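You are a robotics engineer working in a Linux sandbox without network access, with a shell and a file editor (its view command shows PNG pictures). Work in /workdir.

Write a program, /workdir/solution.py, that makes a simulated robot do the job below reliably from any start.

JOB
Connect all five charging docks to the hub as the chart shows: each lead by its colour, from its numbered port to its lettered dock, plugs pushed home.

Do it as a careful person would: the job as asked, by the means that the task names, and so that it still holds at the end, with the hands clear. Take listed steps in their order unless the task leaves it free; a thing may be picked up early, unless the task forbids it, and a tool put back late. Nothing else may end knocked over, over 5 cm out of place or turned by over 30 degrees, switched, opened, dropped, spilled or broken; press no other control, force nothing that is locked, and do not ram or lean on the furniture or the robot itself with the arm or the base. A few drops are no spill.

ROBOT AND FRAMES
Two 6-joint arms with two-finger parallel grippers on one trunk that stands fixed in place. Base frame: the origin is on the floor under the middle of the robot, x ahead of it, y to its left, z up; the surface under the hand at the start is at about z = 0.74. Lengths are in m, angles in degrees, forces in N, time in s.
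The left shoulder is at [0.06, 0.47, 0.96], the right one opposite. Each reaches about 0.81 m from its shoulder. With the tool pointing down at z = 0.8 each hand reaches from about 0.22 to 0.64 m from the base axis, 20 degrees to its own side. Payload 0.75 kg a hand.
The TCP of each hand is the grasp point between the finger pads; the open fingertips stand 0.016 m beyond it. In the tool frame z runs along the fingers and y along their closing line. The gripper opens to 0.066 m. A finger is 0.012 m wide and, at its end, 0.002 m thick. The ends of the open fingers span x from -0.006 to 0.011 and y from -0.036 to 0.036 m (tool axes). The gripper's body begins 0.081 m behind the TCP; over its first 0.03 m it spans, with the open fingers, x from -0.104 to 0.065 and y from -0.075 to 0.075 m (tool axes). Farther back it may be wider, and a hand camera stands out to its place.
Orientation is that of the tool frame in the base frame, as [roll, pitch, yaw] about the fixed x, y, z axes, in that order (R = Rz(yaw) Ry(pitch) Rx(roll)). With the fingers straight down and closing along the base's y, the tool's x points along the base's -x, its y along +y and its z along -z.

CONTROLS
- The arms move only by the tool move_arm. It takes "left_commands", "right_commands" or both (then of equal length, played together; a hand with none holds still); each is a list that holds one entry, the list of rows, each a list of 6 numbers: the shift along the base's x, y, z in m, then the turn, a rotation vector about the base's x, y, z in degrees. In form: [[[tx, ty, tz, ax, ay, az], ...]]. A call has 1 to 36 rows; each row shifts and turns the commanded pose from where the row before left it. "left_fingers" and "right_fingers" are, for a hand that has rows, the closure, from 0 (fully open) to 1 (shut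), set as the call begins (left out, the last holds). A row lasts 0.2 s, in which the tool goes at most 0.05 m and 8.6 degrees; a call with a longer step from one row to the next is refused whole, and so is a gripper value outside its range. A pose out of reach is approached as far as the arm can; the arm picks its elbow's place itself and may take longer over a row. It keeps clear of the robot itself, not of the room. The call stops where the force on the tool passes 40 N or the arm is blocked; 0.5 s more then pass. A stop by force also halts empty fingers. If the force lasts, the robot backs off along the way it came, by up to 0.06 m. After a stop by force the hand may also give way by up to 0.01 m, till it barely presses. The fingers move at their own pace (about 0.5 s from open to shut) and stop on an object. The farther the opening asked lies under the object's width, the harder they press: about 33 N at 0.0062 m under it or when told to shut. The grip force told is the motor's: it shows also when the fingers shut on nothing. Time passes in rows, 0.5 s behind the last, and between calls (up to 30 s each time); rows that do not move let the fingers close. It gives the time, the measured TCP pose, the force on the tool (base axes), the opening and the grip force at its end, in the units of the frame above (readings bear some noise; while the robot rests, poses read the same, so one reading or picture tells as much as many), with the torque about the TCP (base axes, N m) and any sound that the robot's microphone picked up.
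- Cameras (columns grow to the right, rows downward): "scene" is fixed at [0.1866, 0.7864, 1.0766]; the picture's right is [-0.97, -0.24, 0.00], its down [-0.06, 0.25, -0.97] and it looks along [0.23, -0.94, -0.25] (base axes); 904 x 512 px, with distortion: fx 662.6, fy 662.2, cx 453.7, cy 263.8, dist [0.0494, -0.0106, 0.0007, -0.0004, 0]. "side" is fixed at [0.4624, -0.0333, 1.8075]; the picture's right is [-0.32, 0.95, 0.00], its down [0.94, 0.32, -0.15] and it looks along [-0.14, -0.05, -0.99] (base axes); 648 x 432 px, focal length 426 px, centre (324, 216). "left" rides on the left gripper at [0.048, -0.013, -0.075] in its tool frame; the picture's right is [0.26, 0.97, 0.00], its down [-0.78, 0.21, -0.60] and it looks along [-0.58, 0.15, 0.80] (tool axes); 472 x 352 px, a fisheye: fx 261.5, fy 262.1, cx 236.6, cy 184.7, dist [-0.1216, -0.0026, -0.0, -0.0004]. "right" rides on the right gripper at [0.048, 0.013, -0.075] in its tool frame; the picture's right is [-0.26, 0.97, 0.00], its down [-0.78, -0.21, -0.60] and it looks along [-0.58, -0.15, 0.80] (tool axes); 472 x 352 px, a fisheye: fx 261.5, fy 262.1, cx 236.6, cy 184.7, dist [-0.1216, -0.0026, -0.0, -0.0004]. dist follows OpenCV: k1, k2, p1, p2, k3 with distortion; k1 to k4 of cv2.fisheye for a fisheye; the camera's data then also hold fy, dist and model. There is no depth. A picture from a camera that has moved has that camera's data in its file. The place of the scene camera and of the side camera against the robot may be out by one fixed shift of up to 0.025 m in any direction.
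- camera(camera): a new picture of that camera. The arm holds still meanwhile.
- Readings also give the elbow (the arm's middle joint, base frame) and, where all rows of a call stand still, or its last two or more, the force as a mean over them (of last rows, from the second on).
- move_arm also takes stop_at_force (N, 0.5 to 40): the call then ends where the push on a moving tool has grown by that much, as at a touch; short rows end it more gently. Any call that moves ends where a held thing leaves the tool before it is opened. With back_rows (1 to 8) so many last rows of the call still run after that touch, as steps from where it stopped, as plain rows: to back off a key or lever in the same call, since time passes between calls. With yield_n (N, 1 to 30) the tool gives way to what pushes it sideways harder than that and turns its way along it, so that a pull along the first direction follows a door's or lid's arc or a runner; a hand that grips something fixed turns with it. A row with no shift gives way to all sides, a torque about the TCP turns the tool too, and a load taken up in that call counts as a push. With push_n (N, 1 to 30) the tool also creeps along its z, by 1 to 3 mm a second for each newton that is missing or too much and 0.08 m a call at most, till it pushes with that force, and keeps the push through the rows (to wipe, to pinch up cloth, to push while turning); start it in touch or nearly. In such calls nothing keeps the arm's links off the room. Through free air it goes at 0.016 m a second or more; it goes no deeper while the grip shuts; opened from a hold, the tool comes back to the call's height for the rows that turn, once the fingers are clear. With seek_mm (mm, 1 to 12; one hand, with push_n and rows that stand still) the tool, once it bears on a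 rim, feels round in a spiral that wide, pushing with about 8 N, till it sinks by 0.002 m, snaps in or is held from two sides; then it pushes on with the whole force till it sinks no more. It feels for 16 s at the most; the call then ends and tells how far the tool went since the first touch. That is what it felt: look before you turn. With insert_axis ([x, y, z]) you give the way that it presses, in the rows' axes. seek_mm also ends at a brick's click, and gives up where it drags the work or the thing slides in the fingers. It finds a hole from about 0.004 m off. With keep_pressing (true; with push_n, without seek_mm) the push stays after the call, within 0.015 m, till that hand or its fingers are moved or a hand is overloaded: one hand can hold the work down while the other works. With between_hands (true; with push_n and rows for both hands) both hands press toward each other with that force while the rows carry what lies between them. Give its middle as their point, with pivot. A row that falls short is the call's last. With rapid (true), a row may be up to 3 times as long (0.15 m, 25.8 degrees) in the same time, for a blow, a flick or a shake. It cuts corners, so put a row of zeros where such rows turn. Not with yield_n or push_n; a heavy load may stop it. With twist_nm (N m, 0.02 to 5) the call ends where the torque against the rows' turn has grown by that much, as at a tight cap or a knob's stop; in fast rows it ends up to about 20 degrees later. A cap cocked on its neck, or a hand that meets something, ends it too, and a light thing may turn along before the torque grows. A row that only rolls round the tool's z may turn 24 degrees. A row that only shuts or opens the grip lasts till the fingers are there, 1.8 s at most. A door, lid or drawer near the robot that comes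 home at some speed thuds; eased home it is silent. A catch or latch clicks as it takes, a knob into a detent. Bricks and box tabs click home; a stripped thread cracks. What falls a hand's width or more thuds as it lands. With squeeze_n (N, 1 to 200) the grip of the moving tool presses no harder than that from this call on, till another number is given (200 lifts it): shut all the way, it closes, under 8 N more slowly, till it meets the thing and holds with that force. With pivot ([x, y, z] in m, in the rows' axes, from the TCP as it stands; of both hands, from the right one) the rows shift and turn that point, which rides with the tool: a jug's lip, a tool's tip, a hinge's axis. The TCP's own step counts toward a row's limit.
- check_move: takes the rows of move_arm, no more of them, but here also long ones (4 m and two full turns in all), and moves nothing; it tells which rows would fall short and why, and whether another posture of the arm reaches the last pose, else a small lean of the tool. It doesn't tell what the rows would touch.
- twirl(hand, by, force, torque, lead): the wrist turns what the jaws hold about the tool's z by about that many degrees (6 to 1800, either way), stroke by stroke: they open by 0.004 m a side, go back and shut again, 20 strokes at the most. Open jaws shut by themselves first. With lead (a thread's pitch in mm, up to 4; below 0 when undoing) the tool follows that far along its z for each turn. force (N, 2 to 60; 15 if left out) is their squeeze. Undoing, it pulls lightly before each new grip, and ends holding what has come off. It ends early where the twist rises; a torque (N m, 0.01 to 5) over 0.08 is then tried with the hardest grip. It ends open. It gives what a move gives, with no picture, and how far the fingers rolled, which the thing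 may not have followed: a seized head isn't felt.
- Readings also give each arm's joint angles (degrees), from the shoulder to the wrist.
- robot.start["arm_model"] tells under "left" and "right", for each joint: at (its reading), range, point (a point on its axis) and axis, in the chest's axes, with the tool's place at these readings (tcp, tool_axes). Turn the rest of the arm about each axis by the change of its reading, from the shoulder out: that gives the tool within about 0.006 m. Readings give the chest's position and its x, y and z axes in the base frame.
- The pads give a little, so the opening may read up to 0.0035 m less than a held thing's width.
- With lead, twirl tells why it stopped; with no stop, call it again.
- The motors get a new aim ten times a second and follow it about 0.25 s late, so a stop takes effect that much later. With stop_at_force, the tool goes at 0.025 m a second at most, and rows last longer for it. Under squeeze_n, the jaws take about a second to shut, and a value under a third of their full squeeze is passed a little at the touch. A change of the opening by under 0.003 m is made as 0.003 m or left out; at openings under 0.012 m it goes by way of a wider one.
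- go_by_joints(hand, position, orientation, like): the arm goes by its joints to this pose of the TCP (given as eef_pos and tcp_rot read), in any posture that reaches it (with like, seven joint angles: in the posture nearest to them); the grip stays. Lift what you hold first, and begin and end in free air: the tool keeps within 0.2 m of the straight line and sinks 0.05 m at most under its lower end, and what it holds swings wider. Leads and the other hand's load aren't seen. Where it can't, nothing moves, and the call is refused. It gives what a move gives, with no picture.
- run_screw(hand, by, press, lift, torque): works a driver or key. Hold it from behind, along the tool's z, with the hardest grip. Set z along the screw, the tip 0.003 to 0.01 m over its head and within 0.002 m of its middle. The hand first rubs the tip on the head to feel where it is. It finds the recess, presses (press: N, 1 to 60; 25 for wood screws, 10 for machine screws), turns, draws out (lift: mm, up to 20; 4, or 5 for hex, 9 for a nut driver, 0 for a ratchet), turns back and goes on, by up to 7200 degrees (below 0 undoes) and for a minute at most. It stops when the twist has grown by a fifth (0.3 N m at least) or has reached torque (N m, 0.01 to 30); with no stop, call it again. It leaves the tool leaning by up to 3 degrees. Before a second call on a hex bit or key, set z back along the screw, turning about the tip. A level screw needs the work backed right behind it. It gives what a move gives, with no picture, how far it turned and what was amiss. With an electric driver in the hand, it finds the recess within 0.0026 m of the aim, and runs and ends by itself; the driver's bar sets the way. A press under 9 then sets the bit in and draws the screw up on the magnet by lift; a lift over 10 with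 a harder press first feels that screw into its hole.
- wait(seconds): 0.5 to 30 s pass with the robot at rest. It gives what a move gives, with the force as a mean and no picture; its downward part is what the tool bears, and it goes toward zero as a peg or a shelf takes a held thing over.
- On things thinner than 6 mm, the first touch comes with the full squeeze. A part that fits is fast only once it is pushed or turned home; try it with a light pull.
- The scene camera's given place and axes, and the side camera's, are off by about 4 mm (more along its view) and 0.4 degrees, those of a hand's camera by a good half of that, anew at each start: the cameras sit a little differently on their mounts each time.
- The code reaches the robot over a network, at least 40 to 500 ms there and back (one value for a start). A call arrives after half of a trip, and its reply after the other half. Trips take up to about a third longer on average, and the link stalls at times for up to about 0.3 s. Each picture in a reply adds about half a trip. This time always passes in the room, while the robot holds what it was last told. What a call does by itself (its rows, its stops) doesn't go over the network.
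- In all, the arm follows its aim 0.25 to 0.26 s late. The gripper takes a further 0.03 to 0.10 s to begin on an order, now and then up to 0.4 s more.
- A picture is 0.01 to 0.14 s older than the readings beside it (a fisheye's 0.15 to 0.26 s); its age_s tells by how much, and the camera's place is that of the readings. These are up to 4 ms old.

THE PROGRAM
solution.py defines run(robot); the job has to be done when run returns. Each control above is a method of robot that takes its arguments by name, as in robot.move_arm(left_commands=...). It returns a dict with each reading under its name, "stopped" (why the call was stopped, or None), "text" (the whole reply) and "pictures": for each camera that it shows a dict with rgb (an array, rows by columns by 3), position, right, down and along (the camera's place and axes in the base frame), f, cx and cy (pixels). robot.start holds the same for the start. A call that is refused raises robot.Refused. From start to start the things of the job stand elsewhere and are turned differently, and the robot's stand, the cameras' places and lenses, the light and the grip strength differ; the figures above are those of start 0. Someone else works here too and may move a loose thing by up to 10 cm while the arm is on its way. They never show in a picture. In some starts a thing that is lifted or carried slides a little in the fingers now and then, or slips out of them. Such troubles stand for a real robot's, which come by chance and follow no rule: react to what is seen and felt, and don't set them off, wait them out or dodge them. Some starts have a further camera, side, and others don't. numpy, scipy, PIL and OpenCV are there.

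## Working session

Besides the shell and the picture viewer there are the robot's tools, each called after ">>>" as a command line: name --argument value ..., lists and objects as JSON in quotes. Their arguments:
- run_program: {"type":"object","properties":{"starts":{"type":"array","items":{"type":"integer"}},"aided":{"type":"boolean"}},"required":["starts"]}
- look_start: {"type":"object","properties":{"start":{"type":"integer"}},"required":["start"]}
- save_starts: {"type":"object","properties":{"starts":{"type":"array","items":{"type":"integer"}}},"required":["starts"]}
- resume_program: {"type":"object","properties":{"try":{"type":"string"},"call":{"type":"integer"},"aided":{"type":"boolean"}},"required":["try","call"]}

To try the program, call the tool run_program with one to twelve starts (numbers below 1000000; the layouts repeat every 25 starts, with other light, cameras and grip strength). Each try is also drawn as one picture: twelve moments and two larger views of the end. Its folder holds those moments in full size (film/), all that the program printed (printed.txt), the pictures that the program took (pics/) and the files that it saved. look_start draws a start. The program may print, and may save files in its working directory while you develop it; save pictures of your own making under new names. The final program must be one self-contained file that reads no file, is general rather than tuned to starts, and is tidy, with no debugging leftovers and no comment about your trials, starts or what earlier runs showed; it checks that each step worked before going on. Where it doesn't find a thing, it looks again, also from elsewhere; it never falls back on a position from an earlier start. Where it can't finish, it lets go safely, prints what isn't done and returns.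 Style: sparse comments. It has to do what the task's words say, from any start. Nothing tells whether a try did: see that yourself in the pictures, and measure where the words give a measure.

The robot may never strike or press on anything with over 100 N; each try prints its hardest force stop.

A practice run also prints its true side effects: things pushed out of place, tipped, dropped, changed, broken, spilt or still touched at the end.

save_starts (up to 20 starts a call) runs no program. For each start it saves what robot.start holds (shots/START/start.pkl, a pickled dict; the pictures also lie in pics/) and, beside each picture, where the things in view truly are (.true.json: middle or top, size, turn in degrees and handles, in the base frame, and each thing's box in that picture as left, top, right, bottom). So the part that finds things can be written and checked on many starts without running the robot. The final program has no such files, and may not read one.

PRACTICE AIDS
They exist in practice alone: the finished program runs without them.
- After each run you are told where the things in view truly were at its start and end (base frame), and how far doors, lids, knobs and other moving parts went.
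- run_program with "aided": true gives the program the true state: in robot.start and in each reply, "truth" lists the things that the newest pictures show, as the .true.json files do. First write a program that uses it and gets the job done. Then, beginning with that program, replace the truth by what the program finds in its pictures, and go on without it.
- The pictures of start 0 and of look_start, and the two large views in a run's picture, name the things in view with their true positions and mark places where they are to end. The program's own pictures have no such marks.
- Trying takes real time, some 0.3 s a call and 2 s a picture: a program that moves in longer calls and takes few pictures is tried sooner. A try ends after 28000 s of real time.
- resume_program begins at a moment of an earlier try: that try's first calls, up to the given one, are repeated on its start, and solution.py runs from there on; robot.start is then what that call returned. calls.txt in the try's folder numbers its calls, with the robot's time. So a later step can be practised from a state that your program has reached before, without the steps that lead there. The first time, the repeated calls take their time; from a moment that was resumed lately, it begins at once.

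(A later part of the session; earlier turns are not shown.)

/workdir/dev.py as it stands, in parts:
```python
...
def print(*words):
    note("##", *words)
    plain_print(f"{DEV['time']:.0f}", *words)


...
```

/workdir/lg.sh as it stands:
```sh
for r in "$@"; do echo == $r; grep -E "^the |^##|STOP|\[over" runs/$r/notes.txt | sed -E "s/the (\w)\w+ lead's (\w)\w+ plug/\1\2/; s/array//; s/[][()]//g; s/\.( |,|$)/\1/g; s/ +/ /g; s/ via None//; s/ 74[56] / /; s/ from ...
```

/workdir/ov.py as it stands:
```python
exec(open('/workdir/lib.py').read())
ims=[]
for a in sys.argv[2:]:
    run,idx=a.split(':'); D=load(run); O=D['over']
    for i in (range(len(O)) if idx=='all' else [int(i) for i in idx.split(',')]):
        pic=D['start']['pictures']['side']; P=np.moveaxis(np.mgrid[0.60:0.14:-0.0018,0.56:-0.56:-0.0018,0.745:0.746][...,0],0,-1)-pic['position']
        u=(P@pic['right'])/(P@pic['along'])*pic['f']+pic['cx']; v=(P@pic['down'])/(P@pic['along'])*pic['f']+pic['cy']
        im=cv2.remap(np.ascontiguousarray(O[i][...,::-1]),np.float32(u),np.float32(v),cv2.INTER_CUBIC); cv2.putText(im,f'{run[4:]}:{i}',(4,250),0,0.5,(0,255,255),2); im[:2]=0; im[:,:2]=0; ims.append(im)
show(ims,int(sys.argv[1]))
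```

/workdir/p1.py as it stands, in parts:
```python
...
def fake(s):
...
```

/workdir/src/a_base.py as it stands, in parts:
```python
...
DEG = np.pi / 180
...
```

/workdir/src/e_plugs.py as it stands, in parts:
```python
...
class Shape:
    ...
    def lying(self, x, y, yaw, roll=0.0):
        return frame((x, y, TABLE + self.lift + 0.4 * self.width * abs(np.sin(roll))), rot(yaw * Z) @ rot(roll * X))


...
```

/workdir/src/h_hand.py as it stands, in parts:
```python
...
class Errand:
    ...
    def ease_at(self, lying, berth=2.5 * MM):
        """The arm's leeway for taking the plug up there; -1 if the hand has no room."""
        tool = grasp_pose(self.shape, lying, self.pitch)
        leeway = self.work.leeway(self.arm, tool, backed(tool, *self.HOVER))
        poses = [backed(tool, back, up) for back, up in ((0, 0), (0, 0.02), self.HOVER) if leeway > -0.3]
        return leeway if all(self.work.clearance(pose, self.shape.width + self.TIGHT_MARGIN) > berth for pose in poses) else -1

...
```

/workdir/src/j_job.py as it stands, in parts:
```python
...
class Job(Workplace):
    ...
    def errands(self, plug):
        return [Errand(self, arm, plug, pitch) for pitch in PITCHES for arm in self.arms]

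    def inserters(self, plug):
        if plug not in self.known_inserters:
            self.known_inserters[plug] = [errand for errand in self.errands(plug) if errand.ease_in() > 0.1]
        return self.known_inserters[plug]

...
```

>>> run_program --starts '[5,1,18,0,8,4]' --aided true

```text
start 5: the program ran to its end; ended at 775 s after 514 calls; force stops 0; side effects: none; picture: runs/017_start5/film.png
truly, at the start (base frame, m): red lead middle [0.3, 0.078, 0.742]; red flat plug middle [0.408, 0.141, 0.745], turned -81.0 degrees; red round plug middle [0.423, 0.052, 0.746], turned -81.0 degrees; blue lead middle [0.253, -0.218, 0.742]; blue flat plug middle [0.379, -0.218, 0.745], turned -111.0 degrees; blue round plug middle [0.347, -0.302, 0.746], turned -111.0 degrees; yellow lead middle [0.328, -0.074, 0.742]; yellow flat plug middle [0.429, 0.0, 0.745], turned -75.0 degrees; yellow round plug middle [0.453, -0.087, 0.746], turned -75.0 degrees; green lead middle [0.381, 0.351, 0.742]; green flat plug middle [0.506, 0.338, 0.745], turned -117.0 degrees; green round plug middle [0.466, 0.258, 0.746], turned -117.0 degrees; white lead middle [0.333, -0.181, 0.744]; white flat plug middle [0.447, -0.139, 0.745], turned -90.0 degrees; white round plug middle [0.447, -0.229, 0.746], turned -90.0 degrees; docked battery middle [0.572, -0.265, 0.805], turned -90.0 degrees
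truly, at the end (base frame, m): red lead middle [0.432, 0.141, 0.757]; red flat plug middle [0.51, 0.031, 0.774], turned -90.0 degrees; red round plug middle [0.51, 0.25, 0.773], turned -90.0 degrees; blue lead middle [0.422, 0.07, 0.767]; blue flat plug middle [0.51, -0.041, 0.774], turned -90.0 degrees; blue round plug middle [0.511, 0.16, 0.773], turned -89.0 degrees; yellow lead middle [0.41, -0.057, 0.753]; yellow flat plug middle [0.51, 0.067, 0.773], turned -89.0 degrees; yellow round plug middle [0.511, -0.175, 0.774], turned -90.0 degrees; green lead middle [0.413, -0.134, 0.757]; green flat plug middle [0.51, -0.005, 0.774], turned -90.0 degrees; green round plug middle [0.511, -0.265, 0.774], turned -90.0 degrees; white lead middle [0.42, -0.215, 0.754]; white flat plug middle [0.51, -0.077, 0.773], turned -90.0 degrees; white round plug middle [0.511, -0.355, 0.773], turned -89.0 degrees; docked battery middle [0.572, -0.355, 0.805], turned -90.0 degrees
774 calls 514 time 774.4 cpu 65.806363868

start 1: the program ran to its end; ended at 859 s after 519 calls; force stops 0; side effects: none; picture: runs/017_start1/film.png
truly, at the start (base frame, m): red lead middle [0.353, 0.127, 0.743]; red flat plug middle [0.474, 0.134, 0.745], turned -111.0 degrees; red round plug middle [0.454, 0.045, 0.746], turned -108.0 degrees; blue lead middle [0.326, -0.411, 0.742]; blue flat plug middle [0.451, -0.407, 0.745], turned -109.0 degrees; blue round plug middle [0.422, -0.492, 0.746], turned -109.0 degrees; yellow lead middle [0.345, 0.017, 0.742]; yellow flat plug middle [0.47, -0.004, 0.745], turned -122.0 degrees; yellow round plug middle [0.422, -0.08, 0.746], turned -122.0 degrees; green lead middle [0.311, 0.236, 0.742]; green flat plug middle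 [0.435, 0.222, 0.745], turned -118.0 degrees; green round plug middle [0.391, 0.136, 0.746], turned -118.0 degrees; white lead middle [0.276, -0.253, 0.742]; white flat plug middle [0.395, -0.214, 0.745], turned -93.0 degrees; white round plug middle [0.391, -0.304, 0.746], turned -93.0 degrees; docked battery middle [0.572, -0.225, 0.805], turned -90.0 degrees
truly, at the end (base frame, m): red lead middle [0.432, 0.09, 0.758]; red flat plug middle [0.51, -0.019, 0.774], turned -91.0 degrees; red round plug middle [0.511, 0.2, 0.774], turned -91.0 degrees; blue lead middle [0.373, -0.02, 0.76]; blue flat plug middle [0.51, -0.091, 0.773], turned -90.0 degrees; blue round plug middle [0.324, 0.099, 0.751], turned 19.0 degrees; yellow lead middle [0.41, -0.105, 0.754]; yellow flat plug middle [0.51, 0.017, 0.773], turned -90.0 degrees; yellow round plug middle [0.511, -0.225, 0.774], turned -90.0 degrees; green lead middle [0.413, -0.185, 0.756]; green flat plug middle [0.51, -0.055, 0.774], turned -90.0 degrees; green round plug middle [0.511, -0.315, 0.773], turned -89.0 degrees; white lead middle [0.418, -0.266, 0.756]; white flat plug middle [0.51, -0.127, 0.774], turned -90.0 degrees; white round plug middle [0.511, -0.405, 0.774], turned -90.0 degrees; docked battery middle [0.572, -0.405, 0.805], turned -90.0 degrees
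447 the red lead's round plug has to be taken another way
824 the blue lead's round plug cannot be taken up
836 the blue lead's round plug cannot be taken up
839 the blue lead's round plug cannot be taken up
842 the blue lead's round plug cannot be taken up
845 the blue lead's round plug cannot be taken up
847 the blue lead's round plug cannot be taken up
850 the blue lead's round plug cannot be taken up
853 the blue lead's round plug cannot be taken up
859 not done: the blue lead's round plug is not home
859 calls 519 time 859.2 cpu 70.326936643

start 18: the program ran to its end; ended at 855 s after 636 calls; force stops 0; side effects: none; picture: runs/017_start18/film.png
truly, at the start (base frame, m): red lead middle [0.362, 0.081, 0.743]; red flat plug middle [0.472, 0.134, 0.745], turned -87.0 degrees; red round plug middle [0.485, 0.044, 0.746], turned -89.0 degrees; blue lead middle [0.273, -0.13, 0.742]; blue flat plug middle [0.395, -0.104, 0.745], turned -99.0 degrees; blue round plug middle [0.382, -0.193, 0.746], turned -99.0 degrees; yellow lead middle [0.362, 0.056, 0.742]; yellow flat plug middle [0.485, 0.09, 0.745], turned -94.0 degrees; yellow round plug middle [0.471, 0.001, 0.746], turned -94.0 degrees; green lead middle [0.342, 0.321, 0.742]; green flat plug middle [0.466, 0.305, 0.745], turned -118.0 degrees; green round plug middle [0.424, 0.225, 0.746], turned -118.0 degrees; white lead middle [0.349, -0.131, 0.743]; white flat plug middle [0.466, -0.097, 0.745], turned -92.0 degrees; white round plug middle [0.464, -0.187, 0.746], turned -92.0 degrees; docked battery middle [0.572, 0.26, 0.805], turned -90.0 degrees
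truly, at the end (base frame, m): red lead middle [0.426, 0.251, 0.768]; red flat plug middle [0.51, 0.131, 0.774], turned -90.0 degrees; red round plug middle [0.511, 0.35, 0.773], turned -89.0 degrees; blue lead middle [0.422, 0.168, 0.769]; blue flat plug middle [0.51, 0.059, 0.774], turned -90.0 degrees; blue round plug middle [0.511, 0.26, 0.774], turned -90.0 degrees; yellow lead middle [0.41, 0.046, 0.754]; yellow flat plug middle [0.51, 0.167, 0.774], turned -90.0 degrees; yellow round plug middle [0.511, -0.075, 0.774], turned -90.0 degrees; green lead middle [0.413, -0.035, 0.757]; green flat plug middle [0.51, 0.095, 0.774], turned -90.0 degrees; green round plug middle [0.511, -0.165, 0.773], turned -90.0 degrees; white lead middle [0.418, -0.116, 0.756]; white flat plug middle [0.51, 0.023, 0.775], turned -89.0 degrees; white round plug middle [0.511, -0.255, 0.774], turned -90.0 degrees; docked battery middle [0.572, 0.35, 0.805], turned -90.0 degrees
419 the blue lead's flat plug is not where it was
466 the white lead's flat plug is not where it was
559 the white lead's round plug is not where it was
855 calls 636 time 854.9 cpu 84.476830222

start 0: the program ran to its end; ended at 743 s after 557 calls; force stops 0; side effects: none; picture: runs/017_start0/film.png
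truly, at the start (base frame, m): red lead middle [0.288, 0.118, 0.742]; red flat plug middle [0.413, 0.122, 0.745], turned -109.0 degrees; red round plug middle [0.383, 0.037, 0.746], turned -109.0 degrees; blue lead middle [0.261, -0.404, 0.742]; blue flat plug middle [0.369, -0.341, 0.745], turned -81.0 degrees; blue round plug middle [0.384, -0.43, 0.746], turned -81.0 degrees; yellow lead middle [0.306, -0.061, 0.742]; yellow flat plug middle [0.43, -0.044, 0.745], turned -103.0 degrees; yellow round plug middle [0.409, -0.132, 0.746], turned -104.0 degrees; green lead middle [0.273, 0.232, 0.742]; green flat plug middle [0.386, 0.288, 0.745], turned -85.0 degrees; green round plug middle [0.394, 0.198, 0.746], turned -85.0 degrees; white lead middle [0.285, -0.197, 0.742]; white flat plug middle [0.41, -0.184, 0.745], turned -105.0 degrees; white round plug middle [0.387, -0.271, 0.746], turned -105.0 degrees; docked battery middle [0.572, -0.225, 0.805], turned -90.0 degrees
truly, at the end (base frame, m): red lead middle [0.432, 0.09, 0.758]; red flat plug middle [0.51, -0.019, 0.774], turned -90.0 degrees; red round plug middle [0.511, 0.2, 0.774], turned -90.0 degrees; blue lead middle [0.429, 0.029, 0.764]; blue flat plug middle [0.51, -0.091, 0.774], turned -90.0 degrees; blue round plug middle [0.511, 0.11, 0.774], turned -90.0 degrees; yellow lead middle [0.41, -0.106, 0.753]; yellow flat plug middle [0.51, 0.017, 0.774], turned -90.0 degrees; yellow round plug middle [0.511, -0.225, 0.773], turned -90.0 degrees; green lead middle [0.413, -0.184, 0.758]; green flat plug middle [0.51, -0.055, 0.774], turned -90.0 degrees; green round plug middle [0.511, -0.315, 0.773], turned -90.0 degrees; white lead middle [0.418, -0.266, 0.757]; white flat plug middle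 [0.51, -0.128, 0.774], turned -89.0 degrees; white round plug middle [0.51, -0.405, 0.775], turned -91.0 degrees; docked battery middle [0.572, -0.405, 0.805], turned -90.0 degrees
386 the red lead's round plug has to be taken another way
743 calls 557 time 742.9 cpu 66.929663068

start 8: the program ran to its end; ended at 734 s after 548 calls; force stops 0; side effects: none; picture: runs/017_start8/film.png
truly, at the start (base frame, m): red lead middle [0.308, -0.056, 0.742]; red flat plug middle [0.395, 0.035, 0.745], turned -68.0 degrees; red round plug middle [0.428, -0.043, 0.746], turned -62.0 degrees; blue lead middle [0.348, -0.372, 0.742]; blue flat plug middle [0.455, -0.307, 0.745], turned -79.0 degrees; blue round plug middle [0.472, -0.395, 0.746], turned -79.0 degrees; yellow lead middle [0.342, -0.06, 0.743]; yellow flat plug middle [0.46, -0.006, 0.745], turned -91.0 degrees; yellow round plug middle [0.456, -0.099, 0.746], turned -81.0 degrees; green lead middle [0.361, 0.34, 0.742]; green flat plug middle [0.485, 0.322, 0.745], turned -119.0 degrees; green round plug middle [0.442, 0.244, 0.746], turned -119.0 degrees; white lead middle [0.289, -0.282, 0.742]; white flat plug middle [0.365, -0.183, 0.745], turned -58.0 degrees; white round plug middle [0.413, -0.259, 0.746], turned -58.0 degrees; docked battery middle [0.572, 0.16, 0.805], turned -90.0 degrees
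truly, at the end (base frame, m): red lead middle [0.433, 0.164, 0.766]; red flat plug middle [0.511, 0.031, 0.774], turned -90.0 degrees; red round plug middle [0.511, 0.25, 0.773], turned -90.0 degrees; blue lead middle [0.426, 0.076, 0.762]; blue flat plug middle [0.51, -0.041, 0.774], turned -91.0 degrees; blue round plug middle [0.511, 0.16, 0.774], turned -90.0 degrees; yellow lead middle [0.41, -0.055, 0.753]; yellow flat plug middle [0.51, 0.067, 0.774], turned -90.0 degrees; yellow round plug middle [0.511, -0.175, 0.774], turned -90.0 degrees; green lead middle [0.413, -0.134, 0.757]; green flat plug middle [0.511, -0.005, 0.774], turned -90.0 degrees; green round plug middle [0.511, -0.265, 0.773], turned -90.0 degrees; white lead middle [0.418, -0.216, 0.756]; white flat plug middle [0.51, -0.077, 0.774], turned -90.0 degrees; white round plug middle [0.511, -0.355, 0.774], turned -90.0 degrees; docked battery middle [0.572, -0.355, 0.805], turned -90.0 degrees
734 calls 548 time 734.2 cpu 75.048421085

start 4: the program ran to its end; ended at 737 s after 613 calls; force stops 0; side effects: none; picture: runs/017_start4/film.png
truly, at the start (base frame, m): red lead middle [0.347, 0.118, 0.743]; red flat plug middle [0.47, 0.145, 0.745], turned -99.0 degrees; red round plug middle [0.455, 0.056, 0.746], turned -99.0 degrees; blue lead middle [0.258, -0.325, 0.742]; blue flat plug middle [0.38, -0.316, 0.745], turned -108.0 degrees; blue round plug middle [0.359, -0.406, 0.746], turned -112.0 degrees; yellow lead middle [0.301, -0.071, 0.742]; yellow flat plug middle [0.413, -0.016, 0.745], turned -85.0 degrees; yellow round plug middle [0.421, -0.106, 0.746], turned -85.0 degrees; green lead middle [0.283, 0.159, 0.742]; green flat plug middle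 [0.399, 0.207, 0.745], turned -88.0 degrees; green round plug middle [0.402, 0.117, 0.746], turned -88.0 degrees; white lead middle [0.309, -0.227, 0.742]; white flat plug middle [0.411, -0.156, 0.745], turned -74.0 degrees; white round plug middle [0.434, -0.243, 0.746], turned -77.0 degrees; docked battery middle [0.572, -0.265, 0.805], turned -90.0 degrees
truly, at the end (base frame, m): red lead middle [0.429, 0.159, 0.767]; red flat plug middle [0.51, 0.031, 0.774], turned -90.0 degrees; red round plug middle [0.511, 0.25, 0.774], turned -90.0 degrees; blue lead middle [0.424, 0.072, 0.766]; blue flat plug middle [0.51, -0.041, 0.774], turned -90.0 degrees; blue round plug middle [0.511, 0.16, 0.774], turned -91.0 degrees; yellow lead middle [0.41, -0.054, 0.753]; yellow flat plug middle [0.51, 0.067, 0.774], turned -90.0 degrees; yellow round plug middle [0.511, -0.175, 0.774], turned -90.0 degrees; green lead middle [0.413, -0.135, 0.757]; green flat plug middle [0.51, -0.005, 0.774], turned -90.0 degrees; green round plug middle [0.511, -0.265, 0.774], turned -90.0 degrees; white lead middle [0.418, -0.216, 0.756]; white flat plug middle [0.51, -0.077, 0.774], turned -90.0 degrees; white round plug middle [0.511, -0.355, 0.774], turned -89.0 degrees; docked battery middle [0.572, -0.355, 0.805], turned -90.0 degrees
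278 the white lead's round plug does not go into its socket
481 the green lead's round plug is not where it was
736 calls 613 time 736.5 cpu 66.679746986
```

```bash
cd /workdir; python3 ins2.py 017 r; bash lg.sh 017_start1 017_start18 | cut -c1-80; python3 ov.py 2 017_start1:19,20 017_start18:5,8,10,12,14,99 2>/dev/null || python3 ov.py 2 017_start1:19,20 017_start18:5,8,10,12,14,16
```

```text
 8 bBl8  n=1 y+0.0 z+0.2 x -1.7 -0.2 1.1 5.5*  dz -0.1 -0.3 -0.1  dy -0.3
 0 rAl8  n=1 y+0.2 z-0.4 x -0.4 0.7 6.6*  dz 0.1 0.0  dy 0.4
 1 rAl8  n=1 y+0.2 z+0.4 x -0.4 1.5 2.2 6.4*  dz -0.3 -0.1 0.0  dy 0.8
 0 wEr15 n=7 y+1.0 z-2.3 x -3.1 -3.1  dz 0.1  dy 0.1
 1 wEr15 n=1 y+0.0 z+0.1 x 0.4 3.1 7.4*  dz 0.0 0.0  dy -0.1
 0 bBl22 n=1 y-0.0 z-0.5 x -0.3 1.9 7.2*  dz -0.2 0.2  dy 0.7
18 bBl22 n=1 y-0.4 z+0.1 x -0.4 1.0 1.9 6.3*  dz 0.1 0.0 0.1  dy -0.1
 4 bBl22 n=1 y+0.6 z-0.6 x -0.1 1.1 2.4 8.1*  dz 0.1 -0.1 -0.3  dy 0.8
 5 bBl22 n=1 y+0.1 z-0.7 x -0.7 1.6 6.5*  dz 0.1 0.0  dy -0.4
 0 gDr22 n=1 y+0.3 z+0.3 x -1.8 -0.7 1.6 5.8*  dz -0.3 -0.4 0.0  dy 0.3
 1 gDr22 n=1 y-0.1 z-0.2 x -0.5 1.1 1.8 6.2*  dz 0.3 0.1 0.4  dy -0.2
18 gDr22 n=1 y+0.2 z-0.0 x -1.4 -0.2 1.5 6.4*  dz 0.2 0.2 0.5  dy 0.3
 4 gDr22 n=1 y+0.4 z-0.5 x -0.2 0.7 2.5 3.6 7.4*  dz -0.1 0.0 -0.2 -0.2  dy -0.1
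 5 gDr22 n=1 y+0.6 z+0.5 x -1.2 1.3 1.9 5.9*  dz 0.1 0.2 0.3  dy -0.2
 8 gDr22 n=1 y+0.3 z-0.5 x -2.0 -1.2 0.7 1.9 2.4 5.9*  dz 0.1 -0.2 -0.2 -0.3 0.4  dy -0.6
18 rAl22 n=1 y-0.0 z-0.5 x -0.6 0.7 2.4 6.4*  dz -0.3 -0.4 -0.4  dy -0.3
 4 rAl22 n=1 y-0.2 z-0.3 x -0.5 0.6 2.4 6.7*  dz 0.0 0.0 0.1  dy 0.4
 5 rAl22 n=1 y-0.5 z-0.5 x -1.7 -0.1 1.3 2.0 5.6*  dz 0.2 -0.3 -0.1 0.4  dy -0.1
 8 rAl22 n=1 y-0.3 z-0.0 x -1.6 -0.0 1.1 5.0*  dz 0.3 0.2 0.3  dy -0.1
18 wEr22 n=1 y+0.3 z+0.3 x -1.1 -0.2 1.8 5.5*  dz -0.2 -0.3 -0.2  dy 0.3
 4 wEr22 n=8F y-0.4 z-1.9 x -3.0 -2.9  dz 0.0  dy -0.2
 4 wEr22 n=6 y+1.7 z-1.5 x -2.9 -2.7  dz -0.1  dy -0.1
 5 wEr22 n=1 y+0.2 z-0.3 x -1.9 -1.0 1.1 5.6*  dz 0.1 0.1 0.2  dy 0.1
 8 wEr22 n=1 y-0.1 z+0.2 x -0.9 0.3 2.1 6.2*  dz 0.3 -0.1 0.3  dy -0.1
 0 yCr22 n=1 y+0.2 z-0.5 x -1.3 1.2 5.9*  dz 0.2 0.3  dy 0.0
 1 yCr22 n=1 y+0.0 z-0.4 x -0.2 1.4 3.5 8.4*  dz 0.0 -0.2 -0.3  dy 0.1
18 yCr22 n=1 y-0.0 z+0.1 x -1.1 0.4 3.2 7.3*  dz -0.2 -0.4 -0.3  dy 0.9
 4 yCr22 n=1 y+0.3 z+0.3 x -0.9 -0.3 1.6 6.2*  dz -0.2 -0.1 -0.2  dy -0.3
 5 yCr22 n=1 y+0.3 z+0.4 x -1.4 -0.7 1.4 6.0*  dz -0.1 0.0 -0.1  dy 0.1
 8 yCr22 n=1 y-0.0 z+0.8 x -1.5 1.0 2.3 6.6*  dz -0.3 -0.4 -0.6  dy -0.2
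== 017_start1

rr A L22 445 39 -16 via 432.6, 80 , 0 @0
yf 1 L34 463 -9 -32 @1
wf 5 R22 389 -218 0 via 432.6, -270 , 0 @2
yr C R22 415 -87 -27 @3
wf 5 R22 432 -270 -8 @4
bf 4 R8 444 -409 -21 via 432.6, -450 , 0 @5
wr E R15 387 -309 0 @6
rf 2 L22 467 128 -17 via 312.6, -20 , -23 @7
rf 2 L22 318 -24 -64 via 312.6, -60 , -30 @8
rf 2 R28 314 -61 -69 @9
gf 3 L15 430 217 -28 via 432.6, 240 , 0 @10
gr D L8 386 133 -29 via 292.6, 190 , -41 @11
rr A L22 417 72 12
## rr has to be taken another way
rr A L8 427 67 69 @12
gr D L8 290 192 -41 via 312.6, -20 , -51 @13
gf 3 L15 429 243 -25 via 312.6, 40 , 0 @14
gr D R22 312 -23 -16 via 312.6, -240 , -25 @15
gf 3 R22 316 40 -9 @16
gr D R22 311 -239 -28 @17
bf 4 R15 431 -452 -20 via 312.6, -170 , 57 @18
br B R8 412 -493 -20 via 312.6, -230 , 0 @19
bf 4 R22 311 -167 16 @20
br B R28 311 -232 11 via 312.6, 110 , 70 @21
br B R28 323 90 113 via 312.6, 70 , 70 @22
br B R40 315 65 111 via 312.6, 150 , 70 @23
## br cannot be taken up
## not done: br is not home
## calls 519 time 859.2 cpu 70.3

== 017_start18

rf 2 L22 477 134 4 via 364.8, 213.4, 42 @0
rr A L22 488 45 0 via 284.8, -46.6, -40 @1
yf 1 L22 489 90 -3 @2
yr C L28 475 2 -5 via 354.8, -56.5, -67 @3
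wf 5 R22 471 -96 -4 via 444.8, -126.6, 0 @4
yr C R22 356 -56 -68 @5
rf 2 L22 364 215 43 @6
gf 3 L15 470 305 -25 via 444.8, 393.6, 0 @7
gr D L0 428 227 -29 via 284.8, 313.6, -47 @8
rr A L22 284 -47 -40 @9
br B R22 386 -193 -9 via 324.8, -266.4, -8 @10
bf 4 R22 399 -108 -3 via 284.8, -216.5, 0 @11
wr E R22 406 -253 7 via 404.8, -166.6, 0 @12
wf 5 R22 444 -129 8 via 324.8, 23.4, 29 @13
bf 4 R22 284 -217 -3 via 284.8, -306.7, 0
## bf is not where it was
wr E R22 408 -168 31 via 404.8, -136.7, 0 @14
bf 4 R22 289 -188 -8 via 284.8, -226.7, 0 @15
wf 5 L28 326 25 51
## wf is not where it was
wf 5 R22 302 -25 61 via 324.8, 23.3, 14 @16
wf 5 L28 327 24 45 @17
wr E R22 383 -137 35
## wr is not where it was
wr E R22 453 -145 11 @18
gr D L0 283 313 -48 via 324.8, 93.8, -57 @19
gf 3 L15 440 392 0 @20
gr D L15 324 97 -60 via 324.8, -66.2, -70 @21
gr D R22 325 -66 -72 @22
bf 4 R22 404 -159 -32 via 324.8, 53.9, 32 @23
br B R22 315 -258 -45 via 324.8, -6 , 0 @24
bf 4 L22 321 55 19 @25
br B L22 326 -3 13 @26
## calls 636 time 854.9 cpu 84.5
```

View /workdir/v/b.png

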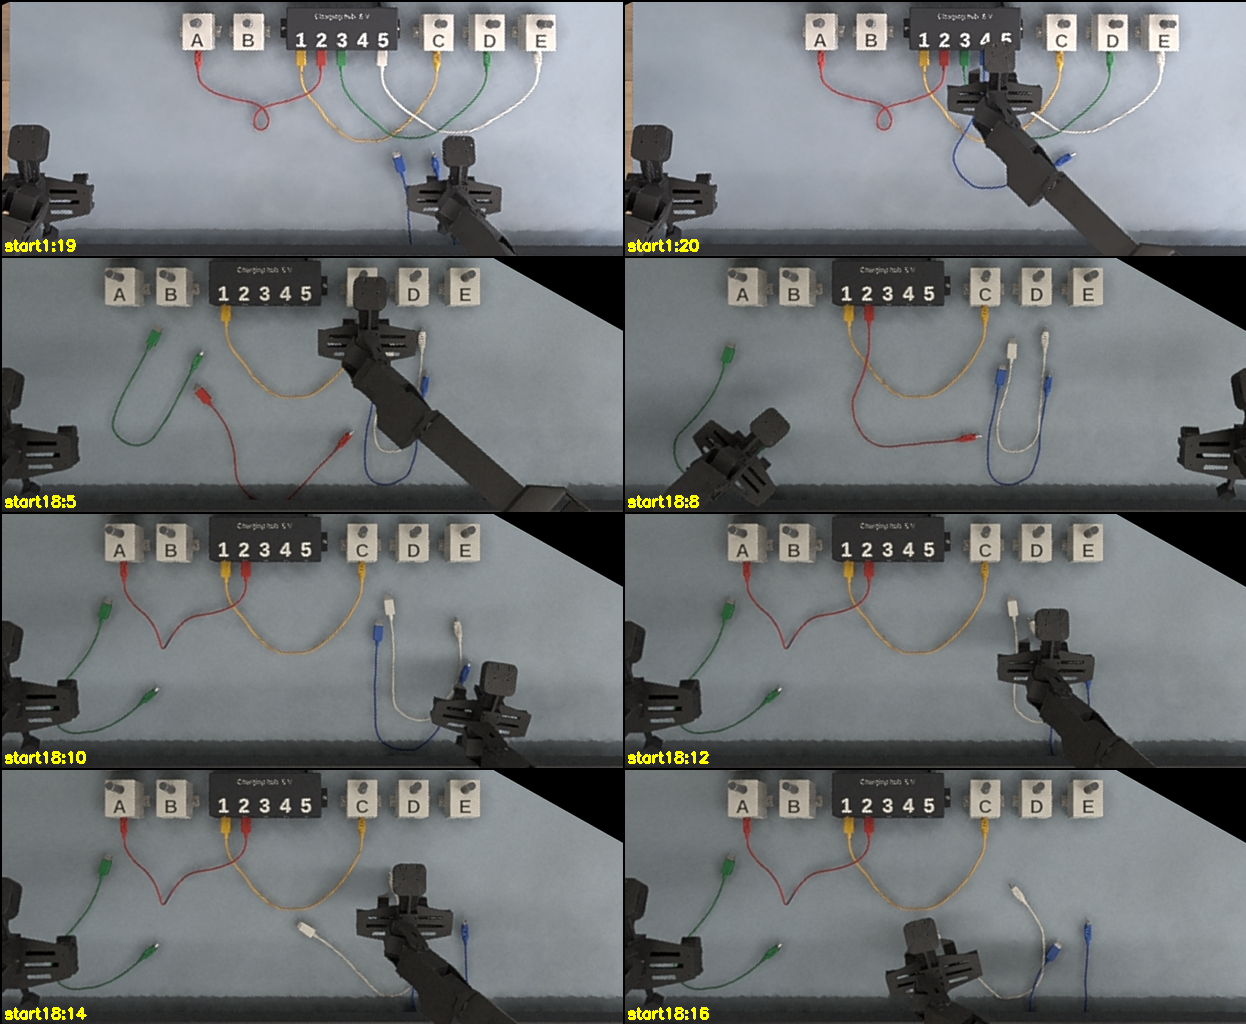

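```bash
cd /workdir; cat > r1.py <<'EOF'
exec(open('/workdir/p1.py').read().split("if __name__")[0])
job=fake(1); p=[q for q in job.plugs if (q.colour,q.kind)==('blue','round')][0]
ins=[e for e in job.inserters(p)]; print([(e.arm.side[0],round(e.pitch/DEG)) for e in ins])
H=range(-150,151,15); print('       ',*[f'{h:4d}' for h in H])
for x in (0.31,0.41):
  for y in (-0.2,-0.16,-0.12,-0.08,-0.04,0,0.04,0.08,0.12,0.16,0.2):
    row=[]
    for h in H:
        L=p.shape.lying(x,y,h*DEG); l=any(e.ease_at(L)>0.1 for e in ins); r=any(e.ease_at(L)>0.1 for e in job.errands(p) if e.arm.sign<0)
        row.append('  '+'.L'[l]+'.r'[r])
    print(f'{x*100:.0f} {y*100:4.0f}',*row)
EOF
python3 r1.py; tail -22 runs/017_start1/notes.txt | cut -c1-150 | head -12; awk '/white lead.s round plug E/{f=1} f&&/aim|push 4|inspect|^the/{print}' runs/017_start4/notes.txt | head -48 | cut -c1-120
```

```text
[('l', 22), ('l', 28), ('l', 34), ('l', 15), ('l', 40), ('l', 8), ('l', 46)]
        -150 -135 -120 -105  -90  -75  -60  -45  -30  -15    0   15   30   45   60   75   90  105  120  135  150
31  -20   .r   ..   ..   .r   .r   .r   .r   .r   .r   .r   .r   .r   .r   .r   .r   .r   .r   .r   .r   .r   .r
31  -16   .r   ..   ..   .r   Lr   Lr   Lr   Lr   .r   .r   .r   .r   .r   .r   .r   .r   .r   .r   .r   .r   .r
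31  -12   .r   ..   ..   Lr   Lr   Lr   Lr   Lr   Lr   .r   .r   .r   .r   .r   .r   .r   .r   .r   .r   .r   .r
31   -8   .r   ..   L.   Lr   Lr   Lr   Lr   Lr   Lr   Lr   Lr   .r   .r   .r   .r   .r   .r   .r   .r   .r   .r
31   -4   Lr   Lr   L.   Lr   Lr   Lr   Lr   Lr   Lr   Lr   Lr   Lr   Lr   .r   .r   .r   .r   .r   .r   .r   .r
31    0   Lr   Lr   L.   Lr   Lr   Lr   Lr   Lr   Lr   Lr   Lr   Lr   Lr   Lr   Lr   Lr   Lr   .r   .r   Lr   Lr
31    4   L.   L.   L.   L.   L.   L.   Lr   Lr   Lr   Lr   Lr   Lr   Lr   Lr   Lr   Lr   Lr   Lr   .r   Lr   Lr
31    8   L.   L.   L.   L.   L.   L.   L.   L.   L.   L.   Lr   Lr   Lr   Lr   Lr   Lr   Lr   Lr   .r   ..   L.
31   12   L.   L.   L.   L.   L.   L.   L.   L.   L.   L.   L.   L.   Lr   Lr   Lr   Lr   Lr   Lr   ..   ..   L.
31   16   L.   L.   L.   L.   L.   L.   L.   L.   L.   L.   L.   L.   L.   Lr   Lr   Lr   Lr   L.   ..   ..   L.
31   20   L.   L.   L.   L.   L.   L.   L.   L.   L.   L.   L.   L.   L.   L.   L.   L.   L.   L.   ..   ..   L.
41  -20   ..   ..   .r   .r   .r   .r   .r   .r   .r   .r   .r   .r   .r   .r   .r   .r   .r   .r   .r   .r   .r
41  -16   ..   ..   .r   .r   .r   .r   .r   .r   .r   .r   .r   .r   .r   .r   .r   .r   .r   .r   .r   .r   .r
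41  -12   .r   ..   .r   .r   .r   Lr   Lr   Lr   .r   .r   .r   .r   .r   .r   .r   .r   .r   .r   .r   .r   .r
41   -8   .r   ..   ..   .r   Lr   Lr   Lr   Lr   Lr   Lr   .r   .r   .r   .r   .r   .r   .r   .r   .r   .r   .r
41   -4   .r   ..   ..   Lr   Lr   Lr   Lr   Lr   Lr   Lr   Lr   .r   .r   .r   .r   .r   .r   .r   .r   .r   .r
41    0   ..   ..   L.   L.   L.   L.   L.   L.   L.   Lr   Lr   Lr   .r   .r   .r   .r   .r   .r   .r   ..   ..
41    4   L.   L.   L.   L.   L.   L.   L.   L.   L.   L.   Lr   Lr   Lr   Lr   Lr   .r   .r   .r   ..   ..   ..
41    8   L.   L.   L.   L.   L.   L.   L.   L.   L.   L.   L.   Lr   Lr   Lr   Lr   Lr   Lr   L.   ..   ..   L.
41   12   L.   L.   L.   L.   L.   L.   L.   L.   L.   L.   L.   L.   L.   Lr   Lr   Lr   L.   L.   L.   ..   L.
41   16   L.   L.   L.   L.   L.   L.   L.   L.   L.   L.   L.   L.   L.   L.   L.   L.   L.   L.   L.   ..   ..
41   20   L.   L.   L.   L.   L.   L.   L.   L.   L.   L.   L.   L.   L.   L.   L.   L.   L.   L.   L.   ..   ..
      [view 137 call 495 t 814 right fit 0.58]
  inspect share 0.87 [-2.3  0.2 -0.7  0.   0.3 -1.1] w 10.5
      [view 138 call 497 t 818 right fit 0.60]
      [view 139 call 501 t 824 right fit 0.60]
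      [over 23]
## the blue lead's round plug cannot be taken up
      [view 140 call 505 t 836 left fit 0.62]
## the blue lead's round plug cannot be taken up
      [view 141 call 507 t 839 left fit 0.60]
## the blue lead's round plug cannot be taken up
      [view 142 call 509 t 842 left fit 0.58]
## the blue lead's round plug cannot be taken up
the white lead's round plug E right 22 from [ 428. -242.  746.] 5 via None
  inspect share 0.69 [ 1.1  0.   0.1 -0.  -0.2 -0.6] w 10.7
  inspect share 0.48 [ 0.5  0.   0.   0.  -0.1 -0.6] w 10.7
  inspect share 0.62 [-0.  0.  0.  0.  0. -0.] w 10.7
   aim [0. 0. 0.] tip [-3.9  0.5 -0.2] lead [ 0.  -0.   0.5] 0.0
    push 4 [-3.  -0.4 -1.9] [-4.4  1.5  0.2]  
  inspect share 0.48 [-0.2  0.  -0.   0.1  0.2  0.5] w 10.6
   aim [0. 0. 0.] tip [-3.5  1.6  0.4] lead [0.  0.  1.1] 0.0
    push 4 [-3.4  1.2 -3. ] [-5.5  1.1 -0.6]  
  inspect share 0.49 [-0.1  0.  -0.1  0.   0.3  0.8] w 10.6
   aim [0. 0. 0.] tip [-4.4  0.8  2.3] lead [ 0.  -0.4  1.8] 0.0
    push 4 [-2.2  0.3  1.4] [-13.3  -0.3   9.6]  
  inspect share 0.49 [-0.2  0.  -0.   0.   0.2  0.7] w 10.6
   aim [ 0.   0.  -0.2] tip [-3.2 -0.3  1.3] lead [ 0.  -0.5  1.3] 0.0
    push 4 [-3.  -0.2  0.9] [-9.1 -0.2  7. ]  
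  inspect share 0.49 [-0.6  0.  -0.   0.1  0.1  0.5] w 10.6
   aim [0. 0. 0.] tip [-4.6  0.2  0.9] lead [ 0.  -0.5  0.8] 0.0
    push 4 [-2.9 -0.4 -3.2] [-4.6  1.2  0.7]  
  inspect share 0.48 [-0.3  0.  -0.   0.   0.2  0.6] w 10.6
   aim [ 0.   0.  -0.5] tip [-3.8  1.  -0. ] lead [ 0.  -0.4  1.5] 0.0
    push 4 [-2.9  0.2 -2.7] [-5.2  0.7  0.3]  
  inspect share 0.51 [-0.   0.  -0.   0.   0.3  0.8] w 10.6
   aim [ 0.   0.  -0.8] tip [-4.4  0.8  0.8] lead [ 0.  -0.5  2.2] 0.0
    push 4 [-2.   0.   1.2] [-8.5  0.3  4.4]  
  inspect share 0.49 [-0.   0.  -0.   0.   0.3  0.8] w 10.6
   aim [ 0.   0.  -0.5] tip [-3.9 -1.1  0.8] lead [ 0.  -0.5  1.5] 0.0
    push 4 [-2.8 -0.6 -1.6] [-5.3  0.9  1.2]  
the white lead's round plug E right 22 from [ 427. -242.  746.] -25 via None
  inspect share 0.69 [ 1.4 -0.1  0.4  0.  -0.7 -0.6] w 10.6
  inspect share 0.53 [ 0.9 -0.   0.3  0.  -0.1 -0.3] w 10.6
  inspect share 0.62 [ 0.  0. -0.  0.  0. -0.] w 10.6
   aim [0. 0. 0.] tip [-6.   1.1 -0.2] lead [ 0.  -0.   0.5] 0.0
    push 4 [-2.9  1.7 -1.5] [-3.3  0.2 -1.4]  
  inspect share 0.50 [ 0.1  0.  -0.  -0.   0.2  0.6] w 10.6
   aim [0. 0. 0.] tip [-4.2  0.9  0.7] lead [ 0.  -0.6  1.1] 0.0
    push 4 [-2.6  1.  -2.2] [-4.2  1.1  1.9]  
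  inspect share 0.55 [-0.2  0.1 -0.1 -0.   0.2  0.9] w 10.6
   aim [0.  0.  0.2] tip [-3.   0.3  2.1] lead [ 0.  -1.   1.6] 0.0
    push 4 [-2.8  0.3  1.4] [-11.3  -0.3   6.4]  
  inspect share 0.55 [-0.5  0.  -0.1  0.1  0.1  0.6] w 10.6
   aim [ 0.  -0.2 -0.2] tip [-4.8  1.2  0.8] lead [ 0.  -1.1  1.2] 0.0
    push 4 [-3.4  1.1 -3. ] [-4.6  1.   1.9]  
  inspect share 0.54 [-0.5 -0.  -0.   0.1  0.1  0.5] w 10.6
   aim [ 0.  -0.2 -0.2] tip [-3.7 -0.6  1.6] lead [ 0.  -1.6  1.9] 0.0
    push 4 [-2.9 -0.1 -0.7] [-6.5  0.2  3.7]  
  inspect share 0.46 [-0.6 -0.  -0.1 -0.  -0.1 -0.1] w 10.6
   aim [0.  0.5 0.2] tip [-4.3  0.4  0.8] lead [ 0.  -1.6  2.1] 0.0
    push 4 [-1.2  0.4  1.9] [-4.8  0.2  1. ]  
```

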